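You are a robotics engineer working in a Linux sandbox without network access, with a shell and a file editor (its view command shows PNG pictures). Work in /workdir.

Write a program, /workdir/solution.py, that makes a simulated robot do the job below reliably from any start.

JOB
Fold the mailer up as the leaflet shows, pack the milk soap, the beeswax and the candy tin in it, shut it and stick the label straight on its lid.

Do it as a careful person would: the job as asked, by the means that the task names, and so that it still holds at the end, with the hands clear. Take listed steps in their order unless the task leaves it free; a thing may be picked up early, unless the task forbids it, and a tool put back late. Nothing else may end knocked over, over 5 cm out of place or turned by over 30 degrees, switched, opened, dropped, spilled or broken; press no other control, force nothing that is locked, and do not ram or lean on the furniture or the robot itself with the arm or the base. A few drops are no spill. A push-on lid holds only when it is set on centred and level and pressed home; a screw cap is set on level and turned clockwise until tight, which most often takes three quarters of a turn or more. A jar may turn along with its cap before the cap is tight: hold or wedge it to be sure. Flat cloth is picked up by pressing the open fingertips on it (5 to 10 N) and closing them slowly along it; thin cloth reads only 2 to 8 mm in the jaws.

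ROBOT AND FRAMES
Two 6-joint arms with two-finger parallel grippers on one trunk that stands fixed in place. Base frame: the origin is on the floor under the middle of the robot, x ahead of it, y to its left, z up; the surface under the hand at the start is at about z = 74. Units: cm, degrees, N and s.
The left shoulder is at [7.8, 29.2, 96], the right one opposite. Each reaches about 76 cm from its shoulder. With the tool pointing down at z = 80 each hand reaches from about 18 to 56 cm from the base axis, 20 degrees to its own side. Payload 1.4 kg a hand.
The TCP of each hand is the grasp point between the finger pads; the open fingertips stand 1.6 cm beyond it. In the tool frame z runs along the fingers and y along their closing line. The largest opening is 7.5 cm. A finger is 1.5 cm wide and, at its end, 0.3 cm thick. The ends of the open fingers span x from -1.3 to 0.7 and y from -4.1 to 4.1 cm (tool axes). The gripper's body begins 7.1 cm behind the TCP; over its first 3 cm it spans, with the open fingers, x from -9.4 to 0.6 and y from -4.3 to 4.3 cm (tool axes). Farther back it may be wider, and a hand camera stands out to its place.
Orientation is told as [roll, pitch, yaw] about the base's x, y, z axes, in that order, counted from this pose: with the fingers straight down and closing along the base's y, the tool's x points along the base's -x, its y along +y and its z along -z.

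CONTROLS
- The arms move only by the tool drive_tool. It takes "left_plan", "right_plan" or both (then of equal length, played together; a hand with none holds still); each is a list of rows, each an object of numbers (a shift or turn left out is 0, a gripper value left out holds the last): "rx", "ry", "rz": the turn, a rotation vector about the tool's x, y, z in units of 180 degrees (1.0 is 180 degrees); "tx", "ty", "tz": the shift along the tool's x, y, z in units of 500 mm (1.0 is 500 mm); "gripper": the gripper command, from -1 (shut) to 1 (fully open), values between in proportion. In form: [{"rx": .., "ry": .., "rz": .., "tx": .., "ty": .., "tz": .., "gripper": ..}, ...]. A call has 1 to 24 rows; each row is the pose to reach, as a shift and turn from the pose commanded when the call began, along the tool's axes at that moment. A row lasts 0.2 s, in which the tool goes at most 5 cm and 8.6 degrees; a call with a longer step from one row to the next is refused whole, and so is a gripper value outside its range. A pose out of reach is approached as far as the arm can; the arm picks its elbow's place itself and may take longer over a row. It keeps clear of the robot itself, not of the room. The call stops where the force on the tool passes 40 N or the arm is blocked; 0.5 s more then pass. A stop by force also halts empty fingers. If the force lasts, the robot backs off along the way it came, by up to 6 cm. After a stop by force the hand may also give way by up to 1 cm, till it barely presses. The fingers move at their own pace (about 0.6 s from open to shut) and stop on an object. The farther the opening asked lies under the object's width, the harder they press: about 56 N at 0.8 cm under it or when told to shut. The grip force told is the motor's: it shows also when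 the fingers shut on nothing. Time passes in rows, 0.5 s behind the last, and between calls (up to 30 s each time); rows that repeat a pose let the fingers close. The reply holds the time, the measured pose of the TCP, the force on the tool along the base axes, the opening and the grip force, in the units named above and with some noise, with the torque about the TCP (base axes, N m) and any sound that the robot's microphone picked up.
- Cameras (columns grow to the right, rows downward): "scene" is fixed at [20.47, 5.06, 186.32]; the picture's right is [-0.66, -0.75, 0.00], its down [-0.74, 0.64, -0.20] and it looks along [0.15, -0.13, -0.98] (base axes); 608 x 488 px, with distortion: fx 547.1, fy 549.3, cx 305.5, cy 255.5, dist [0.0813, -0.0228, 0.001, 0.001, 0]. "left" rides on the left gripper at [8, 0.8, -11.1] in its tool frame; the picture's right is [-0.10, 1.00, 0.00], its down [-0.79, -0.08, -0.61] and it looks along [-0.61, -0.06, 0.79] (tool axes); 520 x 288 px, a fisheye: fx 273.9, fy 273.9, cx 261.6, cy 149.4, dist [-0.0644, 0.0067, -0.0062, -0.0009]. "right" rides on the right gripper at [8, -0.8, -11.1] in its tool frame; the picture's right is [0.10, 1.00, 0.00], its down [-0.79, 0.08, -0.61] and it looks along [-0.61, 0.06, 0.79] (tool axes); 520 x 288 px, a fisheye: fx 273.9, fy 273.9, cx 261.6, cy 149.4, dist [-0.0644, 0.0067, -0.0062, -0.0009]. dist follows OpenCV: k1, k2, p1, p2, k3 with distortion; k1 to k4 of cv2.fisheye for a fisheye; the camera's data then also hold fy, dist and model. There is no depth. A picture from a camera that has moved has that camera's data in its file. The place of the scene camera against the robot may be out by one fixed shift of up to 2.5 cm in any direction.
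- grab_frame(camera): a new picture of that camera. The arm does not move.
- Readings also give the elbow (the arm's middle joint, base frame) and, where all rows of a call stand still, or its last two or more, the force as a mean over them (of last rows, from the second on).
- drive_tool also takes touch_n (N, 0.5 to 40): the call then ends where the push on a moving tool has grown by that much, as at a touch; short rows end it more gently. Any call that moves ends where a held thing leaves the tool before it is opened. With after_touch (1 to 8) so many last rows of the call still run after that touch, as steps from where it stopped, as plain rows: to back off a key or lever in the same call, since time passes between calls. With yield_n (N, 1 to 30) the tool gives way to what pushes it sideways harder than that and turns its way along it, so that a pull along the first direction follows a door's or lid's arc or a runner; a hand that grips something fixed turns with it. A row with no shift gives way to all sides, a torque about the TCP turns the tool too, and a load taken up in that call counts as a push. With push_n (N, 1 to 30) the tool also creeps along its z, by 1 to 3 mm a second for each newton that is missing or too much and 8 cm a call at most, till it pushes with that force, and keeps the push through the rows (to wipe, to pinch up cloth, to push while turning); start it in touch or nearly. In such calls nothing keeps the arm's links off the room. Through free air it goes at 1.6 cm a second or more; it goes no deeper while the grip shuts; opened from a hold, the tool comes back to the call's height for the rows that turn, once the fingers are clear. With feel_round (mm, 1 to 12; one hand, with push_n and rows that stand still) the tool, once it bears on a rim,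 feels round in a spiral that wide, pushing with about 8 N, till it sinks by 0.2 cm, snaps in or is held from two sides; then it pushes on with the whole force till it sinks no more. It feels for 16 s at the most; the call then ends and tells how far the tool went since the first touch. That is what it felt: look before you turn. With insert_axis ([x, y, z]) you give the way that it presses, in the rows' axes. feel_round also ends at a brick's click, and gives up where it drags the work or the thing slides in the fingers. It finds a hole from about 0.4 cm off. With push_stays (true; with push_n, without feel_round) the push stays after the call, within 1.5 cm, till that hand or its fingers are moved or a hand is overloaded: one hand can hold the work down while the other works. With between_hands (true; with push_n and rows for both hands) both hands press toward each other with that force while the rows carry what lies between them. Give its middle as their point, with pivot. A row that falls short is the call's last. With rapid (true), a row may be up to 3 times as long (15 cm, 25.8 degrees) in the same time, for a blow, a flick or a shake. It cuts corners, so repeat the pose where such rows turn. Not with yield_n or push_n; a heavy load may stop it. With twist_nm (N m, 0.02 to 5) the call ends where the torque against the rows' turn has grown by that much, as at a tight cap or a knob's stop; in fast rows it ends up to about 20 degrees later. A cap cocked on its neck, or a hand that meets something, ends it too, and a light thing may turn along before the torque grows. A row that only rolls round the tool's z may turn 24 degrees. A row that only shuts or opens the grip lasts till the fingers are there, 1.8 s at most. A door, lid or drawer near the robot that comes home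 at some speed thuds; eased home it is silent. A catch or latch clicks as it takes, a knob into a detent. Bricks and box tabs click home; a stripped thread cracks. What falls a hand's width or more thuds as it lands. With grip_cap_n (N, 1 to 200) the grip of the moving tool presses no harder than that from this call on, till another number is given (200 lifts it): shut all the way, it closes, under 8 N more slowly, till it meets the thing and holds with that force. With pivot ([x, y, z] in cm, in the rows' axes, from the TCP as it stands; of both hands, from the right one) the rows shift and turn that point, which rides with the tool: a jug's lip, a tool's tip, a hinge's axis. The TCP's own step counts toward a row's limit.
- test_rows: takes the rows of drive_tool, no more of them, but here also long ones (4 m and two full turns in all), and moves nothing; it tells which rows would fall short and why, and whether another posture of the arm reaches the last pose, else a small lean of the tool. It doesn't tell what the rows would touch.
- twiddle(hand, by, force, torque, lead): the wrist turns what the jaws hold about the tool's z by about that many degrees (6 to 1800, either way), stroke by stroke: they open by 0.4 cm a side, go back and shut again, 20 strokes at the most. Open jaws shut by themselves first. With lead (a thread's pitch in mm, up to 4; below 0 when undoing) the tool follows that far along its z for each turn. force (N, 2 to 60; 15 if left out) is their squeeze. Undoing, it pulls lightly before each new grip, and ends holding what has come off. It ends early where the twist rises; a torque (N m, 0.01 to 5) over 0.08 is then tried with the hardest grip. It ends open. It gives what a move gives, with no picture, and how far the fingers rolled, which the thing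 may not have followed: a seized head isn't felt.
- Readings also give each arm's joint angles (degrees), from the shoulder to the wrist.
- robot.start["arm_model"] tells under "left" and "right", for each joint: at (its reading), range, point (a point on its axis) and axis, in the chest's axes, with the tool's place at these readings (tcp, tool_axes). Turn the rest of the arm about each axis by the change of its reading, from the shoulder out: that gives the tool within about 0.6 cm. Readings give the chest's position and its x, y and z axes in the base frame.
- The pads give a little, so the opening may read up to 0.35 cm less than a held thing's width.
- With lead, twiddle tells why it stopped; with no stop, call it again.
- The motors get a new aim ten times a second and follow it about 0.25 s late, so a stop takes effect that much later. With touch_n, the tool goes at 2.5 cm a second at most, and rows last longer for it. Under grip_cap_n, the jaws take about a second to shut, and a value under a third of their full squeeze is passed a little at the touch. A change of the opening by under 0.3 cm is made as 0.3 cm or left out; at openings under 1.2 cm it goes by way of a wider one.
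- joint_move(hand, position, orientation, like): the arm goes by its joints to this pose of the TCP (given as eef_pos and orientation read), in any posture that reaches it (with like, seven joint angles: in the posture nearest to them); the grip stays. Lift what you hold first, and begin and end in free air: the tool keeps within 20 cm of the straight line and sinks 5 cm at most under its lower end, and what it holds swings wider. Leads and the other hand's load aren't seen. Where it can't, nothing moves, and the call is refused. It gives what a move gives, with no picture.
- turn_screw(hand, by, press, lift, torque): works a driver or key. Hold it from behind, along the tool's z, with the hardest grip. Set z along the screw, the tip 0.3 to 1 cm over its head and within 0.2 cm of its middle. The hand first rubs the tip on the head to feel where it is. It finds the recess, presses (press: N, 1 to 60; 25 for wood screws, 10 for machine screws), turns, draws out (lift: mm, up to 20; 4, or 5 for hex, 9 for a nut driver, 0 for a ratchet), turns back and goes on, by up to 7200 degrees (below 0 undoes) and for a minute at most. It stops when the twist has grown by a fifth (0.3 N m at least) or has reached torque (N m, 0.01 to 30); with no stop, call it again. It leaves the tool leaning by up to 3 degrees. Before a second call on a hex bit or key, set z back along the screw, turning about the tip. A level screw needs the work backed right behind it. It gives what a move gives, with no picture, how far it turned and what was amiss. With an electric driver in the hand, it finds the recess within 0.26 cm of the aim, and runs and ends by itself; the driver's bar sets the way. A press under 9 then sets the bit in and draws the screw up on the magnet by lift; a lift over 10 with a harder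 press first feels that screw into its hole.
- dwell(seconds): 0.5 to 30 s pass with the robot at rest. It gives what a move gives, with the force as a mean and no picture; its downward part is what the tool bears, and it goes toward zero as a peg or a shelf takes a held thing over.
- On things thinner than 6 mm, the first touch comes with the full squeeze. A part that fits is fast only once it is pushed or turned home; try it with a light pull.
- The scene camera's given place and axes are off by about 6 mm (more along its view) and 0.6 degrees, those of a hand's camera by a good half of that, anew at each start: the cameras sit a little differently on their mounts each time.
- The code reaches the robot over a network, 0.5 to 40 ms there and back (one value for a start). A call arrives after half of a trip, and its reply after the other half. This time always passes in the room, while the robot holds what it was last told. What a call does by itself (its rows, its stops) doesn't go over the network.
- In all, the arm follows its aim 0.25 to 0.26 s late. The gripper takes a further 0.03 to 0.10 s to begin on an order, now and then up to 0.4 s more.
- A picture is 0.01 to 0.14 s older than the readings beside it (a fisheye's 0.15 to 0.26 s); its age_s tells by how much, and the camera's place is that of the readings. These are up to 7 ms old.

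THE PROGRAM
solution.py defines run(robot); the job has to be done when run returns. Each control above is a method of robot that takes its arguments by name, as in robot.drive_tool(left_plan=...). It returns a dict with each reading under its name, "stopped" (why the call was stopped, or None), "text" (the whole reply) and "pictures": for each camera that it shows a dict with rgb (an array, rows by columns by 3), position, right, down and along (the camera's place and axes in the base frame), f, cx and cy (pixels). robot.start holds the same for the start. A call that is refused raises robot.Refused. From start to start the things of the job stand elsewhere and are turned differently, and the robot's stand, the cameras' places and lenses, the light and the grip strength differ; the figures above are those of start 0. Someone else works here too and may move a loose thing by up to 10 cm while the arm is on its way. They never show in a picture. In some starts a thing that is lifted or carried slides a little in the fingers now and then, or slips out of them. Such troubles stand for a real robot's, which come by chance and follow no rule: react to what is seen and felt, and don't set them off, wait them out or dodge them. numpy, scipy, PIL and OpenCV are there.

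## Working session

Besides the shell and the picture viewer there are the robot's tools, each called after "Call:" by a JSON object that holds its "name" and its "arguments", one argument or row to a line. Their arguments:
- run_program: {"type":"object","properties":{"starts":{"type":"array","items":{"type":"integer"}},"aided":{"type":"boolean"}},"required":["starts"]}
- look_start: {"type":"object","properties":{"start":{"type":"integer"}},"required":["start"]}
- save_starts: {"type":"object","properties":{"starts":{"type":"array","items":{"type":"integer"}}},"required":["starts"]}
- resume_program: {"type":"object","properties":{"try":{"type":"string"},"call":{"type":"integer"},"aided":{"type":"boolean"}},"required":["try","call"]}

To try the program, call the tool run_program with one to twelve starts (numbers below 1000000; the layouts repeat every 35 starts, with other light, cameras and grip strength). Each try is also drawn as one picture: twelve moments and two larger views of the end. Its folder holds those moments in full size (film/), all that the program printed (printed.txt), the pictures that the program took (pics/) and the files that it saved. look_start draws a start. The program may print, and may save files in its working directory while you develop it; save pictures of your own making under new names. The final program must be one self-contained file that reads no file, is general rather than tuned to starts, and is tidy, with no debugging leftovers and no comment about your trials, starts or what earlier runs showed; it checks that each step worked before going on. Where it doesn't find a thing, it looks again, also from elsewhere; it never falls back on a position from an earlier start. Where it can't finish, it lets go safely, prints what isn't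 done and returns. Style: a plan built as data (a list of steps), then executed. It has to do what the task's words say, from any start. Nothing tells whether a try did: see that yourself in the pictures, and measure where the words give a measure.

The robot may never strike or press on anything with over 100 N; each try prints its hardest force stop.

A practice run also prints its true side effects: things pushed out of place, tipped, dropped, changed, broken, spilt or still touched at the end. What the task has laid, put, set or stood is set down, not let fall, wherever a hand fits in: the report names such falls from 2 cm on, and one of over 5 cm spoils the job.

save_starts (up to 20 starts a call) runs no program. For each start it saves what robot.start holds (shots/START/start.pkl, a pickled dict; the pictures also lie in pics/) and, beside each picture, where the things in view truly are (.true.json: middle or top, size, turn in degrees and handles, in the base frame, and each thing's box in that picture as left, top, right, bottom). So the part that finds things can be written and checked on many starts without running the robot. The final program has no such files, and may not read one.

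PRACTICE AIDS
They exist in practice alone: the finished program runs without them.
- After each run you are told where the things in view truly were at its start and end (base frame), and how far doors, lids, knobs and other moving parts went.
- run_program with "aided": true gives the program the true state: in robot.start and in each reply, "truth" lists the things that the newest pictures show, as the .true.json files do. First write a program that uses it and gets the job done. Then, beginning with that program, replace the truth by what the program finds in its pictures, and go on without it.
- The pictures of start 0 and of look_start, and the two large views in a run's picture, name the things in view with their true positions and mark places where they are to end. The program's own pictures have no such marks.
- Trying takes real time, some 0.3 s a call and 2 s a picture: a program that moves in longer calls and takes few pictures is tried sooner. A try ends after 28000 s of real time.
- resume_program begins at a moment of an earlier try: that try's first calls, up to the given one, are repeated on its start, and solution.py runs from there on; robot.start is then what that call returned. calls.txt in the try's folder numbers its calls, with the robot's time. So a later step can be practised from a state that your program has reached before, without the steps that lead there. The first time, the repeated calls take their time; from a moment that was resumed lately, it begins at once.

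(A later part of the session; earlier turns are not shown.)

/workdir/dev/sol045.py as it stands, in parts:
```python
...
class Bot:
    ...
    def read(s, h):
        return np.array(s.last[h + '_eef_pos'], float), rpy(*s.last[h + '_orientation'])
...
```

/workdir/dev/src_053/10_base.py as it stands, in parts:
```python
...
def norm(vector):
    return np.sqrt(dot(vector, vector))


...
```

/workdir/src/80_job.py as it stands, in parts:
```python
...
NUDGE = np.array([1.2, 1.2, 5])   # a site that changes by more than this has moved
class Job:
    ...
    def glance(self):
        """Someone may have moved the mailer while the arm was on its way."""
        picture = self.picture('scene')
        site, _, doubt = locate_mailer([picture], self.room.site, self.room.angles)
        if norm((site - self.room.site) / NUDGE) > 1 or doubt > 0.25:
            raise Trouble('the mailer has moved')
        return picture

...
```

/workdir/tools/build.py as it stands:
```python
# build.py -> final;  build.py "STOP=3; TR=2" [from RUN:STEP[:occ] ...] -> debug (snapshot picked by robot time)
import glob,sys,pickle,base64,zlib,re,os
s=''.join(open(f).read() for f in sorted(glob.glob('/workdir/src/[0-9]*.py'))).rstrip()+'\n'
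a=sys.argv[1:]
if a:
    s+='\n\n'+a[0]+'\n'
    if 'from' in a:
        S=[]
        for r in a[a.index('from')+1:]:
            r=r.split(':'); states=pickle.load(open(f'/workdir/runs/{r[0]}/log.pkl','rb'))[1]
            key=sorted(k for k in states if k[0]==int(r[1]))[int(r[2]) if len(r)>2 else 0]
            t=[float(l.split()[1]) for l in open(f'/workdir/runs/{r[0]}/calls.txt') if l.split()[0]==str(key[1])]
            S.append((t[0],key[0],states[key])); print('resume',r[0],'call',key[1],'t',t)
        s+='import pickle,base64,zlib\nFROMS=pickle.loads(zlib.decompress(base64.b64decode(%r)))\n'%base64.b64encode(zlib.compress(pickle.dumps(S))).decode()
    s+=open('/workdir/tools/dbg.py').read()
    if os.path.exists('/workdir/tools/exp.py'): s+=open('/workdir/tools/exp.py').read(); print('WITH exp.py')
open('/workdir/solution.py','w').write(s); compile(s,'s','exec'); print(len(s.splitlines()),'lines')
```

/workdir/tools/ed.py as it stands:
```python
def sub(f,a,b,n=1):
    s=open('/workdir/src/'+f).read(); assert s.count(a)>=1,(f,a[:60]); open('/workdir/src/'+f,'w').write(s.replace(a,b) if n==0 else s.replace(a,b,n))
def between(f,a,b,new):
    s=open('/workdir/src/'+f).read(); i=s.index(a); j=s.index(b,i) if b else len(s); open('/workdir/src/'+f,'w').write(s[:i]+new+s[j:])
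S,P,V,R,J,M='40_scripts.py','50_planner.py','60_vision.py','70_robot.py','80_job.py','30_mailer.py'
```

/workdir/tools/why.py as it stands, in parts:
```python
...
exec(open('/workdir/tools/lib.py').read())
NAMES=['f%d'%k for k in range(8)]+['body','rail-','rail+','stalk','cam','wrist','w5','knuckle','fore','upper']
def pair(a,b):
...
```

```bash
cd /workdir; sed -i "s/'knuckle','fore','upper'\]/'knuckle','fore','fork','upper']/" tools/why.py; cat src/50_planner.py
```

```text
# ---------------------------------------------------------------- rehearsing and placing

def stack(goals):
    return Goal(*map(np.array, zip(*goals)))


def interpolate(starts, goals, step, turn):
    """Tracks of equal length from each hand's start through its goals."""
    tracks, starts = {hand: [] for hand in goals}, dict(starts)
    for ends in zip(*goals.values()):
        legs, count = [], 1
        for hand, b in zip(goals, ends):
            a, starts[hand] = starts[hand], b
            if a.width == b.width:
                a = a._replace(point=a.point + a.axes @ (b.offset - a.offset), offset=b.offset)
            spin = turn_between(a.axes, b.axes)
            count = max(count, norm(b.point - a.point) / step, norm(spin) / turn,
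                        norm(b.force - a.force) / 4, abs(b.width - a.width) / 2)
            legs.append((hand, a, b, spin))
        for f in np.linspace(0, 1, int(np.ceil(count - 1e-6)) + 1)[1:]:
            for hand, a, b, spin in legs:
                mixed = Goal(*[p + f * (q - p) for p, q in zip(a, b)])
                tracks[hand].append(mixed._replace(axes=a.axes @ rot(f * spin)))
    return tracks


def moments(script):
    """Where the hands are in the course of a script, without those that differ little."""
    now, kept = {}, []

    def note():
        last = kept[-1] if kept else {}
        if now and (set(now) != set(last) or any(
                norm(g.point - last[h].point) + norm(turn_between(g.axes, last[h].axes)) / 4
                + norm(g.force - last[h].force) / 2 > 2 for h, g in now.items())):
            kept.append(dict(now))

    for entry in script:
        if isinstance(entry, Travel):
            now[entry.hand] = entry.goal
            now = {hand: goal for hand, goal in now.items() if goal}
            note()
        moves = entry.moves if isinstance(entry, (Scoop, Seat)) else [entry]
        for goals in [m.goals for m in moves if isinstance(m, Move)]:
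            tracks = interpolate({h: now.get(h, goals[h][0]) for h in goals}, goals, 2, 8)
            for row in zip(*tracks.values()):
                now.update(zip(tracks, row))
                note()
    return kept


def in_batches(function, values, size):
    return np.concatenate([function(values[k:k + size]) for k in range(0, len(values), size)])


def walk_back(previous, node):
    """The nodes of a shortest path, from its start to this node."""
    chain = [node]
    while previous[chain[0]] >= 0:
        chain.insert(0, previous[chain[0]])
    return chain


def block_distance(points, site, size):
    """Distance of points from a block that stands on the table."""
    axes, origin = frame(site)
    local = (points - origin) @ axes - UP * size[2] / 2
    return norm(np.maximum(abs(local) - np.divide(size, 2), 0))


class Room:
    """What the arms and the mailer have to keep clear of, and the reckoning of how well they do.
    Every `slack` is a margin in about cm: below zero the thing cannot be done."""
    TRUNK_FRONT, TRUNK_TOP = 16.6, 86.0

    def __init__(self):
        self.arms = {hand: Arm(hand) for hand in HANDS}
        self.near, self.right, self.left = 0.0, -80.0, 80.0
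        self.leaflet = np.array([200.0, 0, 0])   # the middle of its foot, and the foot's slope
        self.label, self.items = None, {}
        self.site, self.angles, self.card = None, FLAT, KDTree([ZERO])

    def place_mailer(self, site, angles):
        self.site, self.angles = site, angles
        self.card = KDTree(at_site(site, surface_points(angles)))

    def surroundings(self):
        """The part of the table that the mailer and the hands round it take up."""
        return KDTree(self.site[:2] + 14 * heading(np.arange(0, 360, 10.0))[:, :2])

    def off_leaflet(self, points):
        x, y, z = np.moveaxis(points - [*self.leaflet[:2], TABLE], -1, 0)
        return np.maximum(0.87 * (self.leaflet[2] * y - x) + 0.45 * z, abs(y) - 23)

    def distance(self, points):
        """Distance of points from the feeder, the leaning leaflet and the walls."""
        distance = np.minimum(self.off_leaflet(points), 68 - abs(points[..., 1]))
        if self.label is None:
            return distance
        feeder = self.label + np.r_[heading(self.label[2])[:2] * (FEEDER_BEHIND_LABEL - 1.2), 0]
        return np.minimum(distance, block_distance(points, feeder, FEEDER_SIZE + 2.4 * X))

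    def clearance(self, hull, parts=slice(None)):
        around = (self.distance(hull_points(hull, 4)).min(-1) - HULL_RADIUS)[..., parts].min(-1)
        above = (hull[..., 2].min(-1) - TABLE - HULL_RADIUS)[..., PAST_FINGERS].min(-1)
        return np.minimum(around - 0.5, above + 0.5)

    def loose_clearance(self, hull, without=None, leeway=0.0):
        """How far hulls keep from the mailer, and from the items but for some leeway."""
        points = hull_points(hull, 6)
        distance = self.card.query(points, distance_upper_bound=10)[0]
        for name in self.items.keys() - {without}:
            apart = block_distance(points, self.items[name], ITEMS[name][:3])
            distance = np.minimum(distance, apart + leeway)
        return (distance.min(-1) - HULL_RADIUS).min(-1)

    def trunk_clearance(self, hull):
        outside = np.maximum(hull[..., 0] - self.TRUNK_FRONT, hull[..., 2] - self.TRUNK_TOP)
        return (outside.min(-1) - HULL_RADIUS).min(-1) - 1.3

    def hand_slack(self, hand, goal, parts=slice(None)):
        """The slack of one arm at goals in the room's frame, and its true and commanded hulls."""
        arm = self.arms[hand]
        q, reach = arm.joints(goal)
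        sent = q + arm.preload(q, goal)
        true, told = arm.hull(arm.posture(q), goal.width), arm.hull(arm.nominal(sent), goal.width)
        bent = (np.minimum(q, sent)[..., 2] - FOREARM_KINK - 12) / 6
        off_table = goal.point[..., 0] - self.near - 0.5 + 5 * np.maximum(
            goal.point[..., 2] - TABLE - 1, 0)
        slacks = [reach + 0.5, bent, (joint_slack(sent) - 1) / 3, (joint_slack(q) - 1) / 3,
                  self.clearance(true, parts), self.trunk_clearance(told), off_table]
        return np.min(np.broadcast_arrays(*slacks), 0), true, told

    def hands_slack(self, goals, parts=slice(None)):
        """The slack of one hand, or of both and between them, at goals in the room's frame."""
        slacks, *hulls = zip(*[self.hand_slack(*pair, parts) for pair in goals.items()])
        slack = np.min(slacks, 0)
        if len(goals) == 2:
            uncrossed = goals['left'].point[..., 1] - goals['right'].point[..., 1] + 8
            slack = np.minimum(slack, uncrossed / 4)
            alive = slack > -1
            for left, right in hulls * alive.any().item():
                slack[alive] = np.minimum(slack[alive], hull_gap(left[alive], right[alive]) + 0.3)
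        return slack

    def slack(self, rows, sites, parts=slice(None)):
        """The slack of a script's moments (columns) with its frame at each of the sites."""
        sites = np.atleast_2d(np.asarray(sites, float))
        slack = np.zeros((len(sites), len(rows)))
        for hands in {frozenset(row) for row in rows}:
            columns = [k for k, row in enumerate(rows) if row.keys() == hands]
            goals = {hand: stack([rows[k][hand] for k in columns]) for hand in hands}
            slack[:, columns] = in_batches(
                lambda some: self.hands_slack({hand: placed_goal(some[:, None], goal)
                                               for hand, goal in goals.items()}, parts),
                sites, 1500 // len(columns) + 1)
        return slack

    def mailer_slack(self, sites):
        """How well the mailer stands on the table at the sites, clear of the things round it."""
        card, base = surface_points(self.angles, 4.0), np.c_[PANELS['base'].outline, np.zeros(4)]
        around = in_batches(lambda some: self.distance(at_site(some, card)).min(-1), sites, 300)
        return np.minimum(around - 0.7, at_site(sites, base)[..., 0].min(-1) - self.near)


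def course(arm, start, end, shares):
    """Goals on the way between postures; the fingertips go evenly round the shoulder."""
    def polar(q):
        tip = arm.posture(q).tip - arm.shoulder
        return np.stack([bearing(tip), norm(tip[..., :2]), tip[..., 2]], -1)

    shares = shares[:, None]
    swing, radius, height = ((1 - shares) * polar(start) + shares * polar(end)).T
    points = arm.shoulder + radius[:, None] * heading(swing) + height[:, None] * UP
    axes = arm.posture(start + shares * (end - start)).axes
    return Goal(points, axes, np.zeros(len(shares)), 0 * points, 0 * points)


def find_way(room, hand, start, goal, other_hulls, seed):
    """A short track through free air: the cheapest chain of courses between scattered stops.
    The courses from a stop are examined only once that stop lies on the best chain so far."""
    arm, random = room.arms[hand], np.random.default_rng(seed)

    def toll(track):
        slack, *hulls = room.hand_slack(hand, track._replace(width=max(start.width, goal.width)))
        free = np.min([room.loose_clearance(hulls[0]), room.clearance(hulls[0]) + 1,
                       track.point[:, 2] - TABLE,
                       *[hull_gap(*pair) - 0.5 for pair in zip(hulls, other_hulls)]], 0)
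        return (0.3 * np.maximum(3.5 - free, 0) ** 2 + 30 * np.maximum(0.7 - free, 0)
                + 200 * np.maximum(0.2 - slack, 0))

    ends, resting = arm.joints(stack([start, goal]))[0], arm.joints(arm.parked(45))[0]
    stops = course(arm, *ends, np.clip(random.uniform(-1, 2, 150), 0, 1))
    scatter = random.uniform([-16, -16, -2], [8, 16, 26], (150, 3)) - 6 * stops.axes[..., 2]
    stops = shifted(stops, scatter * random.uniform(0.15, 1, (150, 1)))
    q = np.r_[ends, [resting], arm.joints(stops)[0][np.argsort(toll(stops) // 2, stable=True)[:45]]]
    tips = arm.posture(q).tip
    rows = np.maximum(norm(tips[:, None] - tips) / 4.2, abs(q[:, None] - q).max(-1) / 7)
    cost, unseen, chain = rows + 1, set(range(len(q))), [0, 1]
    while unseen & set(chain):
        stop = min(unseen & set(chain))
        unseen.remove(stop)
        if unseen:
            counts = (2 * rows[stop, list(unseen)]).astype(int) + 1
            others = np.repeat(list(unseen), counts)
            shares = np.concatenate([(np.arange(count) + 0.5) / count for count in counts])
            cost[stop] += np.bincount(others, toll(course(arm, q[stop], q[others], shares)), len(q))
            cost[:, stop] = cost[stop]
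        chain = walk_back(dijkstra(cost, indices=0, return_predecessors=True)[1], 1)
    legs = [course(arm, q[a], q[b], np.linspace(0, 1, int(rows[a, b]) + 2)[1:])
            for a, b in zip(chain, chain[1:])]
    track = Goal(*map(np.concatenate, zip(*legs)))
    widths = np.linspace(start.width, goal.width, len(track.point) + 1)[1:]
    return [*map(Goal._make, zip(*track._replace(width=widths)))][:-1] + [goal]


class Routes:
    """The cheapest ways to take the mailer anywhere else. A grip gives the hands' goals with the
    mailer at a site; on the way it may be changed for another, by way of its `approaches`."""
    STEP, SHAPE = np.array([2.5, 2.5, 12.0]), np.array([15, 21, 31])
    REGRIP, DIGGING, FAILURE = 5, 5, 25

    def __init__(self, room, grips, approaches, failures):
        self.corner = np.r_[(room.site[:2] - [22, -22]) % self.STEP[:2] + [22, -22],
                            room.site[2] - 180]
        self.sites = self.corner + self.STEP * np.indices(self.SHAPE).reshape(3, -1).T
        standing = room.mailer_slack(self.sites)
        crowding = np.where(standing > min(-3, room.mailer_slack(room.site[None])[0] - 1),
                            3 * np.maximum(1.5 - standing, 0) ** 2, np.inf)
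        self.tolls = np.array([self.toll(room, grip, (), crowding) for grip in grips])
        *held, free = np.arange((len(grips) + 1) * len(self.sites)).reshape(-1, *self.SHAPE)
        links = []
        for grip, nodes, toll, failed in zip(grips, held, self.tolls, failures):
            regrip = np.max([self.toll(room, grip, pose, toll) for pose in approaches], 0)
            regrip += self.REGRIP + self.FAILURE * failed
            links += [(nodes, free, regrip), (free, nodes, regrip)]
            digs = np.stack([np.maximum(norm((goal.point - room.arms[hand].shoulder)[:, :2])
                                        - TRAILING_REACH, 0) * (goal.force[:, 2] < 0)
                             for hand, goal in grip(self.sites).items()], -1)
            for axis, way in product(range(3), (1, -1)):
                a, cost, dig = (np.moveaxis(v, axis, 0)[::way] for v in (
                    nodes, toll.reshape(self.SHAPE), digs.reshape(*self.SHAPE, -1)))
                digging = self.DIGGING * np.maximum(dig[1:] - dig[:-1], 0).sum(-1)
                links.append((a[:-1], a[1:], (cost[:-1] + cost[1:]) / 2 + digging))
        a, b, cost = (np.concatenate([part.ravel() for part in parts]) for parts in zip(*links))
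        a, b, cost = (part[np.isfinite(cost)] for part in (a, b, cost))
        graph = sparse.csr_matrix((cost, (a, b)), 2 * [free.max() + 1])
        costs, self.previous = dijkstra(graph, True, free.flat[self.cell(room.site)], True)
        self.costs = costs[free.ravel()]

    def toll(self, room, grip, pose, base):
        """What it costs at each site, beyond a base cost, to have the hands in this grip."""
        def cost(sites):
            goals = grip(sites, *pose)
            slack, tilt = room.hands_slack(goals), sum(1 + g.axes[:, 2, 2] for g in goals.values())
            return np.where(slack > -1, 1 + 8 * tilt + 2 * np.maximum(2 - slack, 0) ** 2
                            + 100 * np.maximum(0.4 - slack, 0), np.inf)

        toll, passable = base.copy(), np.isfinite(base)
        if passable.any():
            toll[passable] += in_batches(cost, self.sites[passable], 1500)
        return toll

    def cell(self, sites):
        offsets = sites - self.corner
        offsets[..., 2] %= 360
        cells = np.clip(np.round(offsets / self.STEP).astype(int), 0, self.SHAPE - 1)
        return np.ravel_multi_index(cells.T, self.SHAPE)

    def cost(self, sites):
        return self.costs[self.cell(sites)]

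    def legs(self, target):
        """The way to the target as (number of the grip, sites) for each grip that it takes."""
        free = len(self.tolls)
        chain = walk_back(self.previous, free * len(self.sites) + self.cell(target))
        if len(chain) == 1:
            chain = [self.tolls[:, self.cell(target)].argmin() * len(self.sites) + self.cell(target)]
        grips, cells = np.divmod(chain, len(self.sites))
        changes = np.flatnonzero(np.diff(grips)) + 1
        legs = [(grip, self.sites[some]) for grip, some
                in zip(grips[np.r_[0, changes]], np.split(cells, changes)) if grip != free]
        grip, sites = legs.pop()
        legs.append((grip, np.r_[sites, [[*target[:2], sites[-1, 2] + wrap(target[2] - sites[-1, 2])]]]))
        return [(grip, self.straightened(grip, sites)) for grip, sites in legs]

    def straightened(self, grip, sites):
        way, at = [sites[0]], 0
        while at < len(sites) - 1:
            for to in range(len(sites) - 1, at, -1):
                count = int(2 * abs((sites[to] - sites[at]) / self.STEP).max()) + 2
                line = np.linspace(sites[at], sites[to], count)
                tolls = [self.tolls[grip, self.cell(way)].max() for way in (line, sites[at:to + 1])]
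                if tolls[0] <= tolls[1] + 1:
                    break
            way, at = way + list(line[1:]), to
        return np.array(way)


def choose_site(room, rows, facing, routes):
    """The site near which a script has the most slack, if it is not too far to get to; and that
    slack. The script's moments are tried on all sites only once they have proved to be tight."""
    steps = np.array([2.0, 2.0, 6.0])
    shape = (13, 22, 11)
    sites = [32, -16, facing - 30] + steps * np.indices(shape).reshape(3, -1).T
    cost = routes.cost(sites)
    if not np.isfinite(cost).any():
        raise Trouble('the hands find no way to move the mailer')
    slack, tried = np.clip(room.mailer_slack(sites), -3, 1), set()
    while True:
        nearby = ndimage.uniform_filter(slack.reshape(shape), 3, mode='nearest').ravel()
        best = np.argmax(slack + nearby - 0.005 * cost - 0.002 * abs(sites[:, 2] - facing))
        around = sites[best] + np.r_[[ZERO], np.diag(steps), -np.diag(steps)]
        tight = set(room.slack(rows, around).argmin(1)) - tried
        if not tight:
            return sites[best], slack[best]
        tried |= tight
        alive = slack > -3
        slack[alive] = room.slack([rows[k] for k in tight], sites[alive]).min(1).clip(-3, slack[alive])


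def trodden(room, tracks):
    """The points of the table that the hands come near on their (hand, goals)."""
    points = []
    for hand, goals in tracks:
        hull = hull_points(room.hand_slack(hand, goals)[1], 4)
        points.append(hull[hull[..., 2] - HULL_RADIUS[:, None] < TABLE + 3.5])
    return np.concatenate(points)


def choose_grip(room, name, leans):
    """The item's site, turned the way that the left hand can take it, and the hand's lean."""
    item, site = ITEMS[name], room.items[name]
    turns = np.arange(0, 360, 15 if item.length == item.width else 180)
    choices = [(site + turn * UP, lean) for turn, lean in product(turns, leans)]
    goals = stack([placed_goal(site, item_grip(item, lean, back))
                   for site, lean in choices for back in (0, 3, 5.5, 8)])
    slack, hull, _ = room.hand_slack('left', goals)
    slack = np.minimum(slack, room.loose_clearance(hull, name, 1.3) - 0.6).reshape(-1, 4).min(1)
    outward = bearing(site - room.arms['left'].shoulder)
    awkward = [abs(lean - 30) / 50 + abs(wrap(site[2] - outward)) / 300 for site, lean in choices]
    best = np.argmax(np.minimum(slack, 1.5) - awkward - 10 * (slack < 0))
    return choices[best] if slack[best] >= 0 else None


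def first_roomy(choices, slack_of):
    """The first choice that has slack enough, or else the one with the most; and its slack."""
    best = None, -np.inf
    for choice in choices:
        best = max(best, (choice, slack_of(choice)), key=lambda pair: pair[1])
        if best[1] >= 0.3:
            break
    return best


def choose_rake(room, name):
    """The site of a far item, turned away from the shoulder, and the script that draws it nearer."""
    site = np.r_[room.items[name][:2], bearing(room.items[name] - room.arms['left'].shoulder)]

    def slack_of(script):
        goals = placed_goal(site, stack([row['left'] for row in moments(script)]))
        slack, hull, _ = room.hand_slack('left', goals)
        return np.minimum(slack, room.loose_clearance(hull, name, 3)).min()

    scripts = [rake(ITEMS[name], *way) for way in product((25, 35, 45, 55, 62), (1, -1))]
    return site, first_roomy(scripts, slack_of)[0]


def choose_laying(room, hold):
    """The pitch at which the label is laid on the lid in this hold, and the slack."""
    return first_roomy((30, 35, 25, 42, 20),
                       lambda pitch: room.slack(moments(lay_label(hold, pitch)), room.site).min())


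def choose_peeling(room, failures):
    """A hold in which the label can be laid, and the pitch and the pull to peel it off with."""
    slacks = {hold: choose_laying(room, hold)[1]
              for hold in map(LabelHold._make, product(range(-30, 31, 10), (-1, 1)))}
    holds = [hold for hold, slack in slacks.items() if slack >= min(0.2, max(slacks.values()))]
    ways = sorted(product(holds, range(12, 53, 8), (8, 4, 1)),
                  key=lambda way: abs(way[0].yaw) / 2 + abs(way[1] - 22) - way[2] + 20 * failures[way[:2]])
    return first_roomy(ways, lambda way: room.slack(moments(peel_label(*way)), room.label,
                                                    PAST_FINGERS).min())[0]


def choose_parking(room, name, lean, busy, overview):
    """A place for an item off the busy part of the table, where it is easily taken up again."""
    places = np.array(list(product(np.arange(room.near + 6, room.near + 42, 2),
                                   np.arange(22, room.left - 6, 2), [TABLE])))
    sites = np.c_[places[:, :2], bearing(places - room.arms['left'].shoulder)]
    rows = [{'left': item_grip(ITEMS[name], angle, back)} for angle in (lean, 30)
            for back in (0, 3, 5.5, 8)]
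    apart = [norm(places[:, :2] - site[:2]) - 9.5 for other, site in room.items.items() if other != name]
    fit_for_it = np.min([room.slack(rows, sites).min(1), room.card.query(places)[0] - 7, *apart], 0)
    score = (np.minimum(busy.query(places[:, :2])[0], 9) + 10 * np.minimum(fit_for_it - 0.5, 0)
             + np.minimum(overview.margin(places) - 25, 0).clip(-20) / 10 + 0.1 * places[:, 1] - 0.03 * norm(places[:, :2] - room.items[name][:2]))
    return sites[score.argmax()]


def viewing(arm, aim, toward, zenith, distance, spin, off_axis=28):
    """Goals at which a hand's camera looks at a point past the open fingers."""
    view = leaning(aim, toward, zenith).axes
    axes = view @ rot(np.multiply.outer(spin, UP)) @ rot(off_axis * Y)
    points = aim - np.asarray(distance)[..., None] * view[..., 2] - apply(axes, arm.seat)
    return Goal(points, axes, 7.5 + 0 * points[..., 0], 0 * points, 0 * points)


def overlook(room, hand, aim, toward=0, zenith=10, distance=42):
    """A view of a point that comes as near as may be to this bearing and angle from the zenith."""
    ways = np.array(list(product(range(-90, 121, 30), (10, 25, 40, 55), [distance], range(-180, 180, 30))))
    goals = viewing(room.arms[hand], np.array(aim), *ways.T, off_axis=20)
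    slack, hull, _ = room.hand_slack(hand, goals)
    amiss = abs(ways[:, :2] - [toward, zenith]) @ [zenith / 6000, 0.01]
    best = np.argmax(np.minimum(slack, room.loose_clearance(hull) - 2).clip(max=2) - amiss)
    return Goal(*(part[best] for part in goals))


def choose_views(room, hand, aim, count, taken):
    """Views of a point from postures unlike one another and unlike those already taken."""
    arm, random = room.arms[hand], np.random.default_rng(len(taken))
    goals = viewing(arm, aim, *random.uniform([-180, 0, 29, -180], [180, 52, 40, 180], (3000, 4)).T)
    slack, hull, _ = room.hand_slack(hand, goals)
    q = arm.joints(goals)[0]
    free = np.flatnonzero((slack > 2.5) & (goals.point[:, 2] > TABLE + 12)
                          & ((arm.sign * hull[..., 1]).min((-1, -2)) > -20))
    if len(free) < count:
        raise Trouble(f'the {hand} hand finds no view of the table')
    scale, chosen = 1 / q[free].std(0), []
    for _ in range(count):
        others = np.array([arm.joints(arm.parked(0))[0], *taken, *q[chosen]])
        novelty = norm((q[free, None] - others) * scale).min(1)
        detour = abs(q[free] - (q[chosen[-1]] if chosen else others[0])).max(1)
        chosen.append(free[np.argmax(novelty - np.maximum(detour - 70, 0) / 20)])
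    return [Goal(*(part[k] for part in goals)) for k in chosen]
```

```bash
cd /workdir; cat > /tmp/e.py <<'EOF'
exec(open('/workdir/tools/ed.py').read())
sub(J,"if norm((site - self.room.site) / NUDGE) > 1 or doubt > 0.25:","if max(norm((site - self.room.site) / NUDGE), doubt / 0.25) > 1 + self.tries / 2:")
EOF
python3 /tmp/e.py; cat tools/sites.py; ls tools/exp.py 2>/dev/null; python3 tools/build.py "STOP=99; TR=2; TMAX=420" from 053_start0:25
(nohup sh -c 'python3 tools/sites.py "range(35)" > /tmp/sites.txt 2>&1; python3 tools/dry.py "range(1,35)" > /tmp/dry.txt 2>&1' >/dev/null 2>&1 &)
```

```text
# best site and slack of each bring step on layouts: sites.py "range(35)" [step indices]
exec(open('/workdir/tools/lib.py').read())
class Free:
    def cost(s,sites): return np.zeros(len(sites))
steps=[(i,p) for i,p in enumerate(PLAN) if p.action is Job.bring]
ANG=[FLAT,WALLS_UP,RIGHT_ROLLED,OPEN_BOX,OPEN_BOX]
pick=eval(sys.argv[2]) if len(sys.argv)>2 else range(4)
ROWS={k:[row for s in steps[k][1].arguments[1] for row in moments(s)] for k in pick}
for s in eval(sys.argv[1]):
    r=randerr(troom(s),s); o=''
    for k in pick:
        r.place_mailer(np.array([40.,0,0]),ANG[k]); site,sl=choose_site(r,ROWS[k],steps[k][1].arguments[0],Free())
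        o+=' | %s %5.2f'%(site.round().astype(int),sl)
    print('%2d e%2.0f'%(s,r.near),o,flush=True)
resume 053_start0 call 404 t [869.4]
2611 lines
```

Call:
{"name": "resume_program", "arguments": {
  "try": "053_start0",
  "call": 404,
  "aided": true
}}

```text
start 0: the program ran to its end; ended at 1050 s after 85 calls; force stops 0; side effects: none; picture: runs/054_start0/film.png
truly, at the start (base frame, cm): mailer middle [33.0, 0.0, 74.1], turned -77.0 degrees; milk soap middle [46.2, 25.9, 75.0], turned 151.0 degrees; mailer inside top [33.3, 0.1, 74.3], turned -77.0 degrees; beeswax middle [61.9, 18.4, 74.8], turned 33.0 degrees; candy tin middle [34.1, 38.8, 74.9], turned -42.0 degrees; label middle [40.0, -45.0, 81.5], turned -114.0 degrees; mailer front wall middle [24.3, -2.0, 74.1], turned to 0.0 degrees (shut 90.0, open 0.0); mailer right front ear middle [27.0, -13.2, 74.1], turned to -0.0 degrees (shut 90.0, open 0.0); mailer right outer wall middle [35.8, -12.2, 74.1], turned to -0.0 degrees (shut 90.0, open 0.0); mailer right wall top middle [36.6, -15.7, 74.1], turned to 0.0 degrees (shut 90.0, open 0.0); mailer left front ear middle [21.8, 9.2, 74.1], turned to -0.0 degrees (shut 90.0, open 0.0); mailer left inner wall middle [28.5, 19.2, 74.1], turned to 0.0 degrees (shut 90.0, open 0.0); mailer left wall top middle [29.3, 15.8, 74.1], turned to 0.0 degrees (shut 90.0, open 0.0); mailer left outer wall middle [30.1, 12.3, 74.1], turned to -0.0 degrees (shut 90.0, open 0.0); mailer back wall middle [41.6, 2.0, 74.1], turned to -0.0 degrees (shut 90.0, open 0.0); mailer right inner wall middle [37.4, -19.2, 74.1], turned to 0.0 degrees (shut 90.0, open 0.0)
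truly, at the end (base frame, cm): mailer middle [54.1, -19.3, 74.1], turned -84.0 degrees; milk soap middle [53.9, -24.0, 75.3], turned -172.0 degrees; mailer inside top [54.5, -19.2, 74.3], turned -84.0 degrees; beeswax middle [52.1, -12.8, 75.1], turned 2.0 degrees; candy tin middle [52.4, -18.2, 75.2], turned -119.0 degrees; label middle [40.0, -45.0, 81.5], turned -114.0 degrees; label feeder middle [43.5, -46.5, 77.7], turned -114.0 degrees; mailer tuck flap middle [47.3, -20.0, 83.0], turned to 60.4 degrees (shut 90.0, open 0.0); mailer right front ear middle [52.0, -28.6, 77.2], turned to 89.5 degrees (shut 90.0, open 0.0); mailer right lid wing middle [54.5, -27.5, 80.5], turned to 88.6 degrees (shut 90.0, open 0.0); mailer right wall top middle [55.1, -28.2, 80.7], turned to 89.0 degrees (shut 90.0, open 0.0); mailer front wall middle [48.5, -19.9, 77.4], turned to 90.6 degrees (shut 90.0, open 0.0); mailer right outer wall middle [55.1, -28.6, 77.4], turned to 89.6 degrees (shut 90.0, open 0.0); mailer right inner wall middle [55.0, -27.8, 77.5], turned to 90.4 degrees (shut 90.0, open 0.0)
truly, parts that move: mailer front wall turns from 90 (shut) to 0 (open) degrees: 0 at the start, 0 to 145 on the way, 90.6 at the end; mailer right front ear turns from 90 (shut) to 0 (open) degrees: -0 at the start, -23.2 to 161 on the way, 89.5 at the end; mailer right outer wall turns from 90 (shut) to 0 (open) degrees: -0 at the start, -0 to 90.4 on the way, 89.6 at the end; mailer right wall top turns from 90 (shut) to 0 (open) degrees: 0 at the start, 0 to 97.8 on the way, 89 at the end; mailer left front ear turns from 90 (shut) to 0 (open) degrees: -0 at the start, -23.2 to 159.9 on the way, 89.5 at the end; mailer left inner wall turns from 90 (shut) to 0 (open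) degrees: 0 at the start, 0 to 111.3 on the way, 86.1 at the end; mailer left wall top turns from 90 (shut) to 0 (open) degrees: 0 at the start, 0 to 98.3 on the way, 93.2 at the end; mailer left outer wall turns from 90 (shut) to 0 (open) degrees: -0 at the start, -0 to 90.4 on the way, 89.6 at the end
Trouble in "shut the lid with its wings and its flap inside": stopped in row 3 (left hand): the arm was blocked (hand on something outside); the commanded pose is now the measured one
 933 #436 TROUBLE stopped in row 3 (left hand): the arm was blocked (hand on something outside); the commanded pose is now the measured one | M[44.1 -4.  -2. ] t0 back 91 front 90 Lbe 90 Lfe 90 Li 86 Lo 90 Lt 93 Lw 88 lid 46 Rbe 90 Rfe 90 Ri 90 Ro 90 Rt 89 Rw 88 tuck 111
Trouble in "press the label down": the label is not on the lid
1001 #465 TROUBLE the label is not on the lid | M[52.9 -8.4  3. ] t0 back 90 front 91 Lbe 90 Lfe 90 Li 86 Lo 90 Lt 93 Lw 88 lid 55 Rbe 90 Rfe 90 Ri 90 Ro 90 Rt 89 Rw 88 tuck 60
Trouble in "press the label down": the label is not on the lid
1048 #486 TROUBLE the label is not on the lid | M[ 54.1 -19.3   6. ] t0 back 91 front 91 Lbe 90 Lfe 90 Li 86 Lo 90 Lt 93 Lw 89 lid 67 Rbe 90 Rfe 90 Ri 90 Ro 90 Rt 89 Rw 89 tuck 60
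Not done: press the label down
1050 #489 END M[ 54.1 -19.3   6. ] t0 back 91 front 91 Lbe 90 Lfe 90 Li 86 Lo 90 Lt 93 Lw 89 lid 67 Rbe 90 Rfe 90 Ri 90 Ro 90 Rt 89 Rw 89 tuck 60 milk soap inM [-0.7 -4.7  1.3] yaw 2 tilt 0 beeswax inM [-1.3  6.7  1.1] yaw -4 tilt 0 candy tin inM [-1.6  1.3  1.2] yaw 55 tilt 0 label inM [-16.7 -24.1   7.5] yaw -30 tilt 0
```

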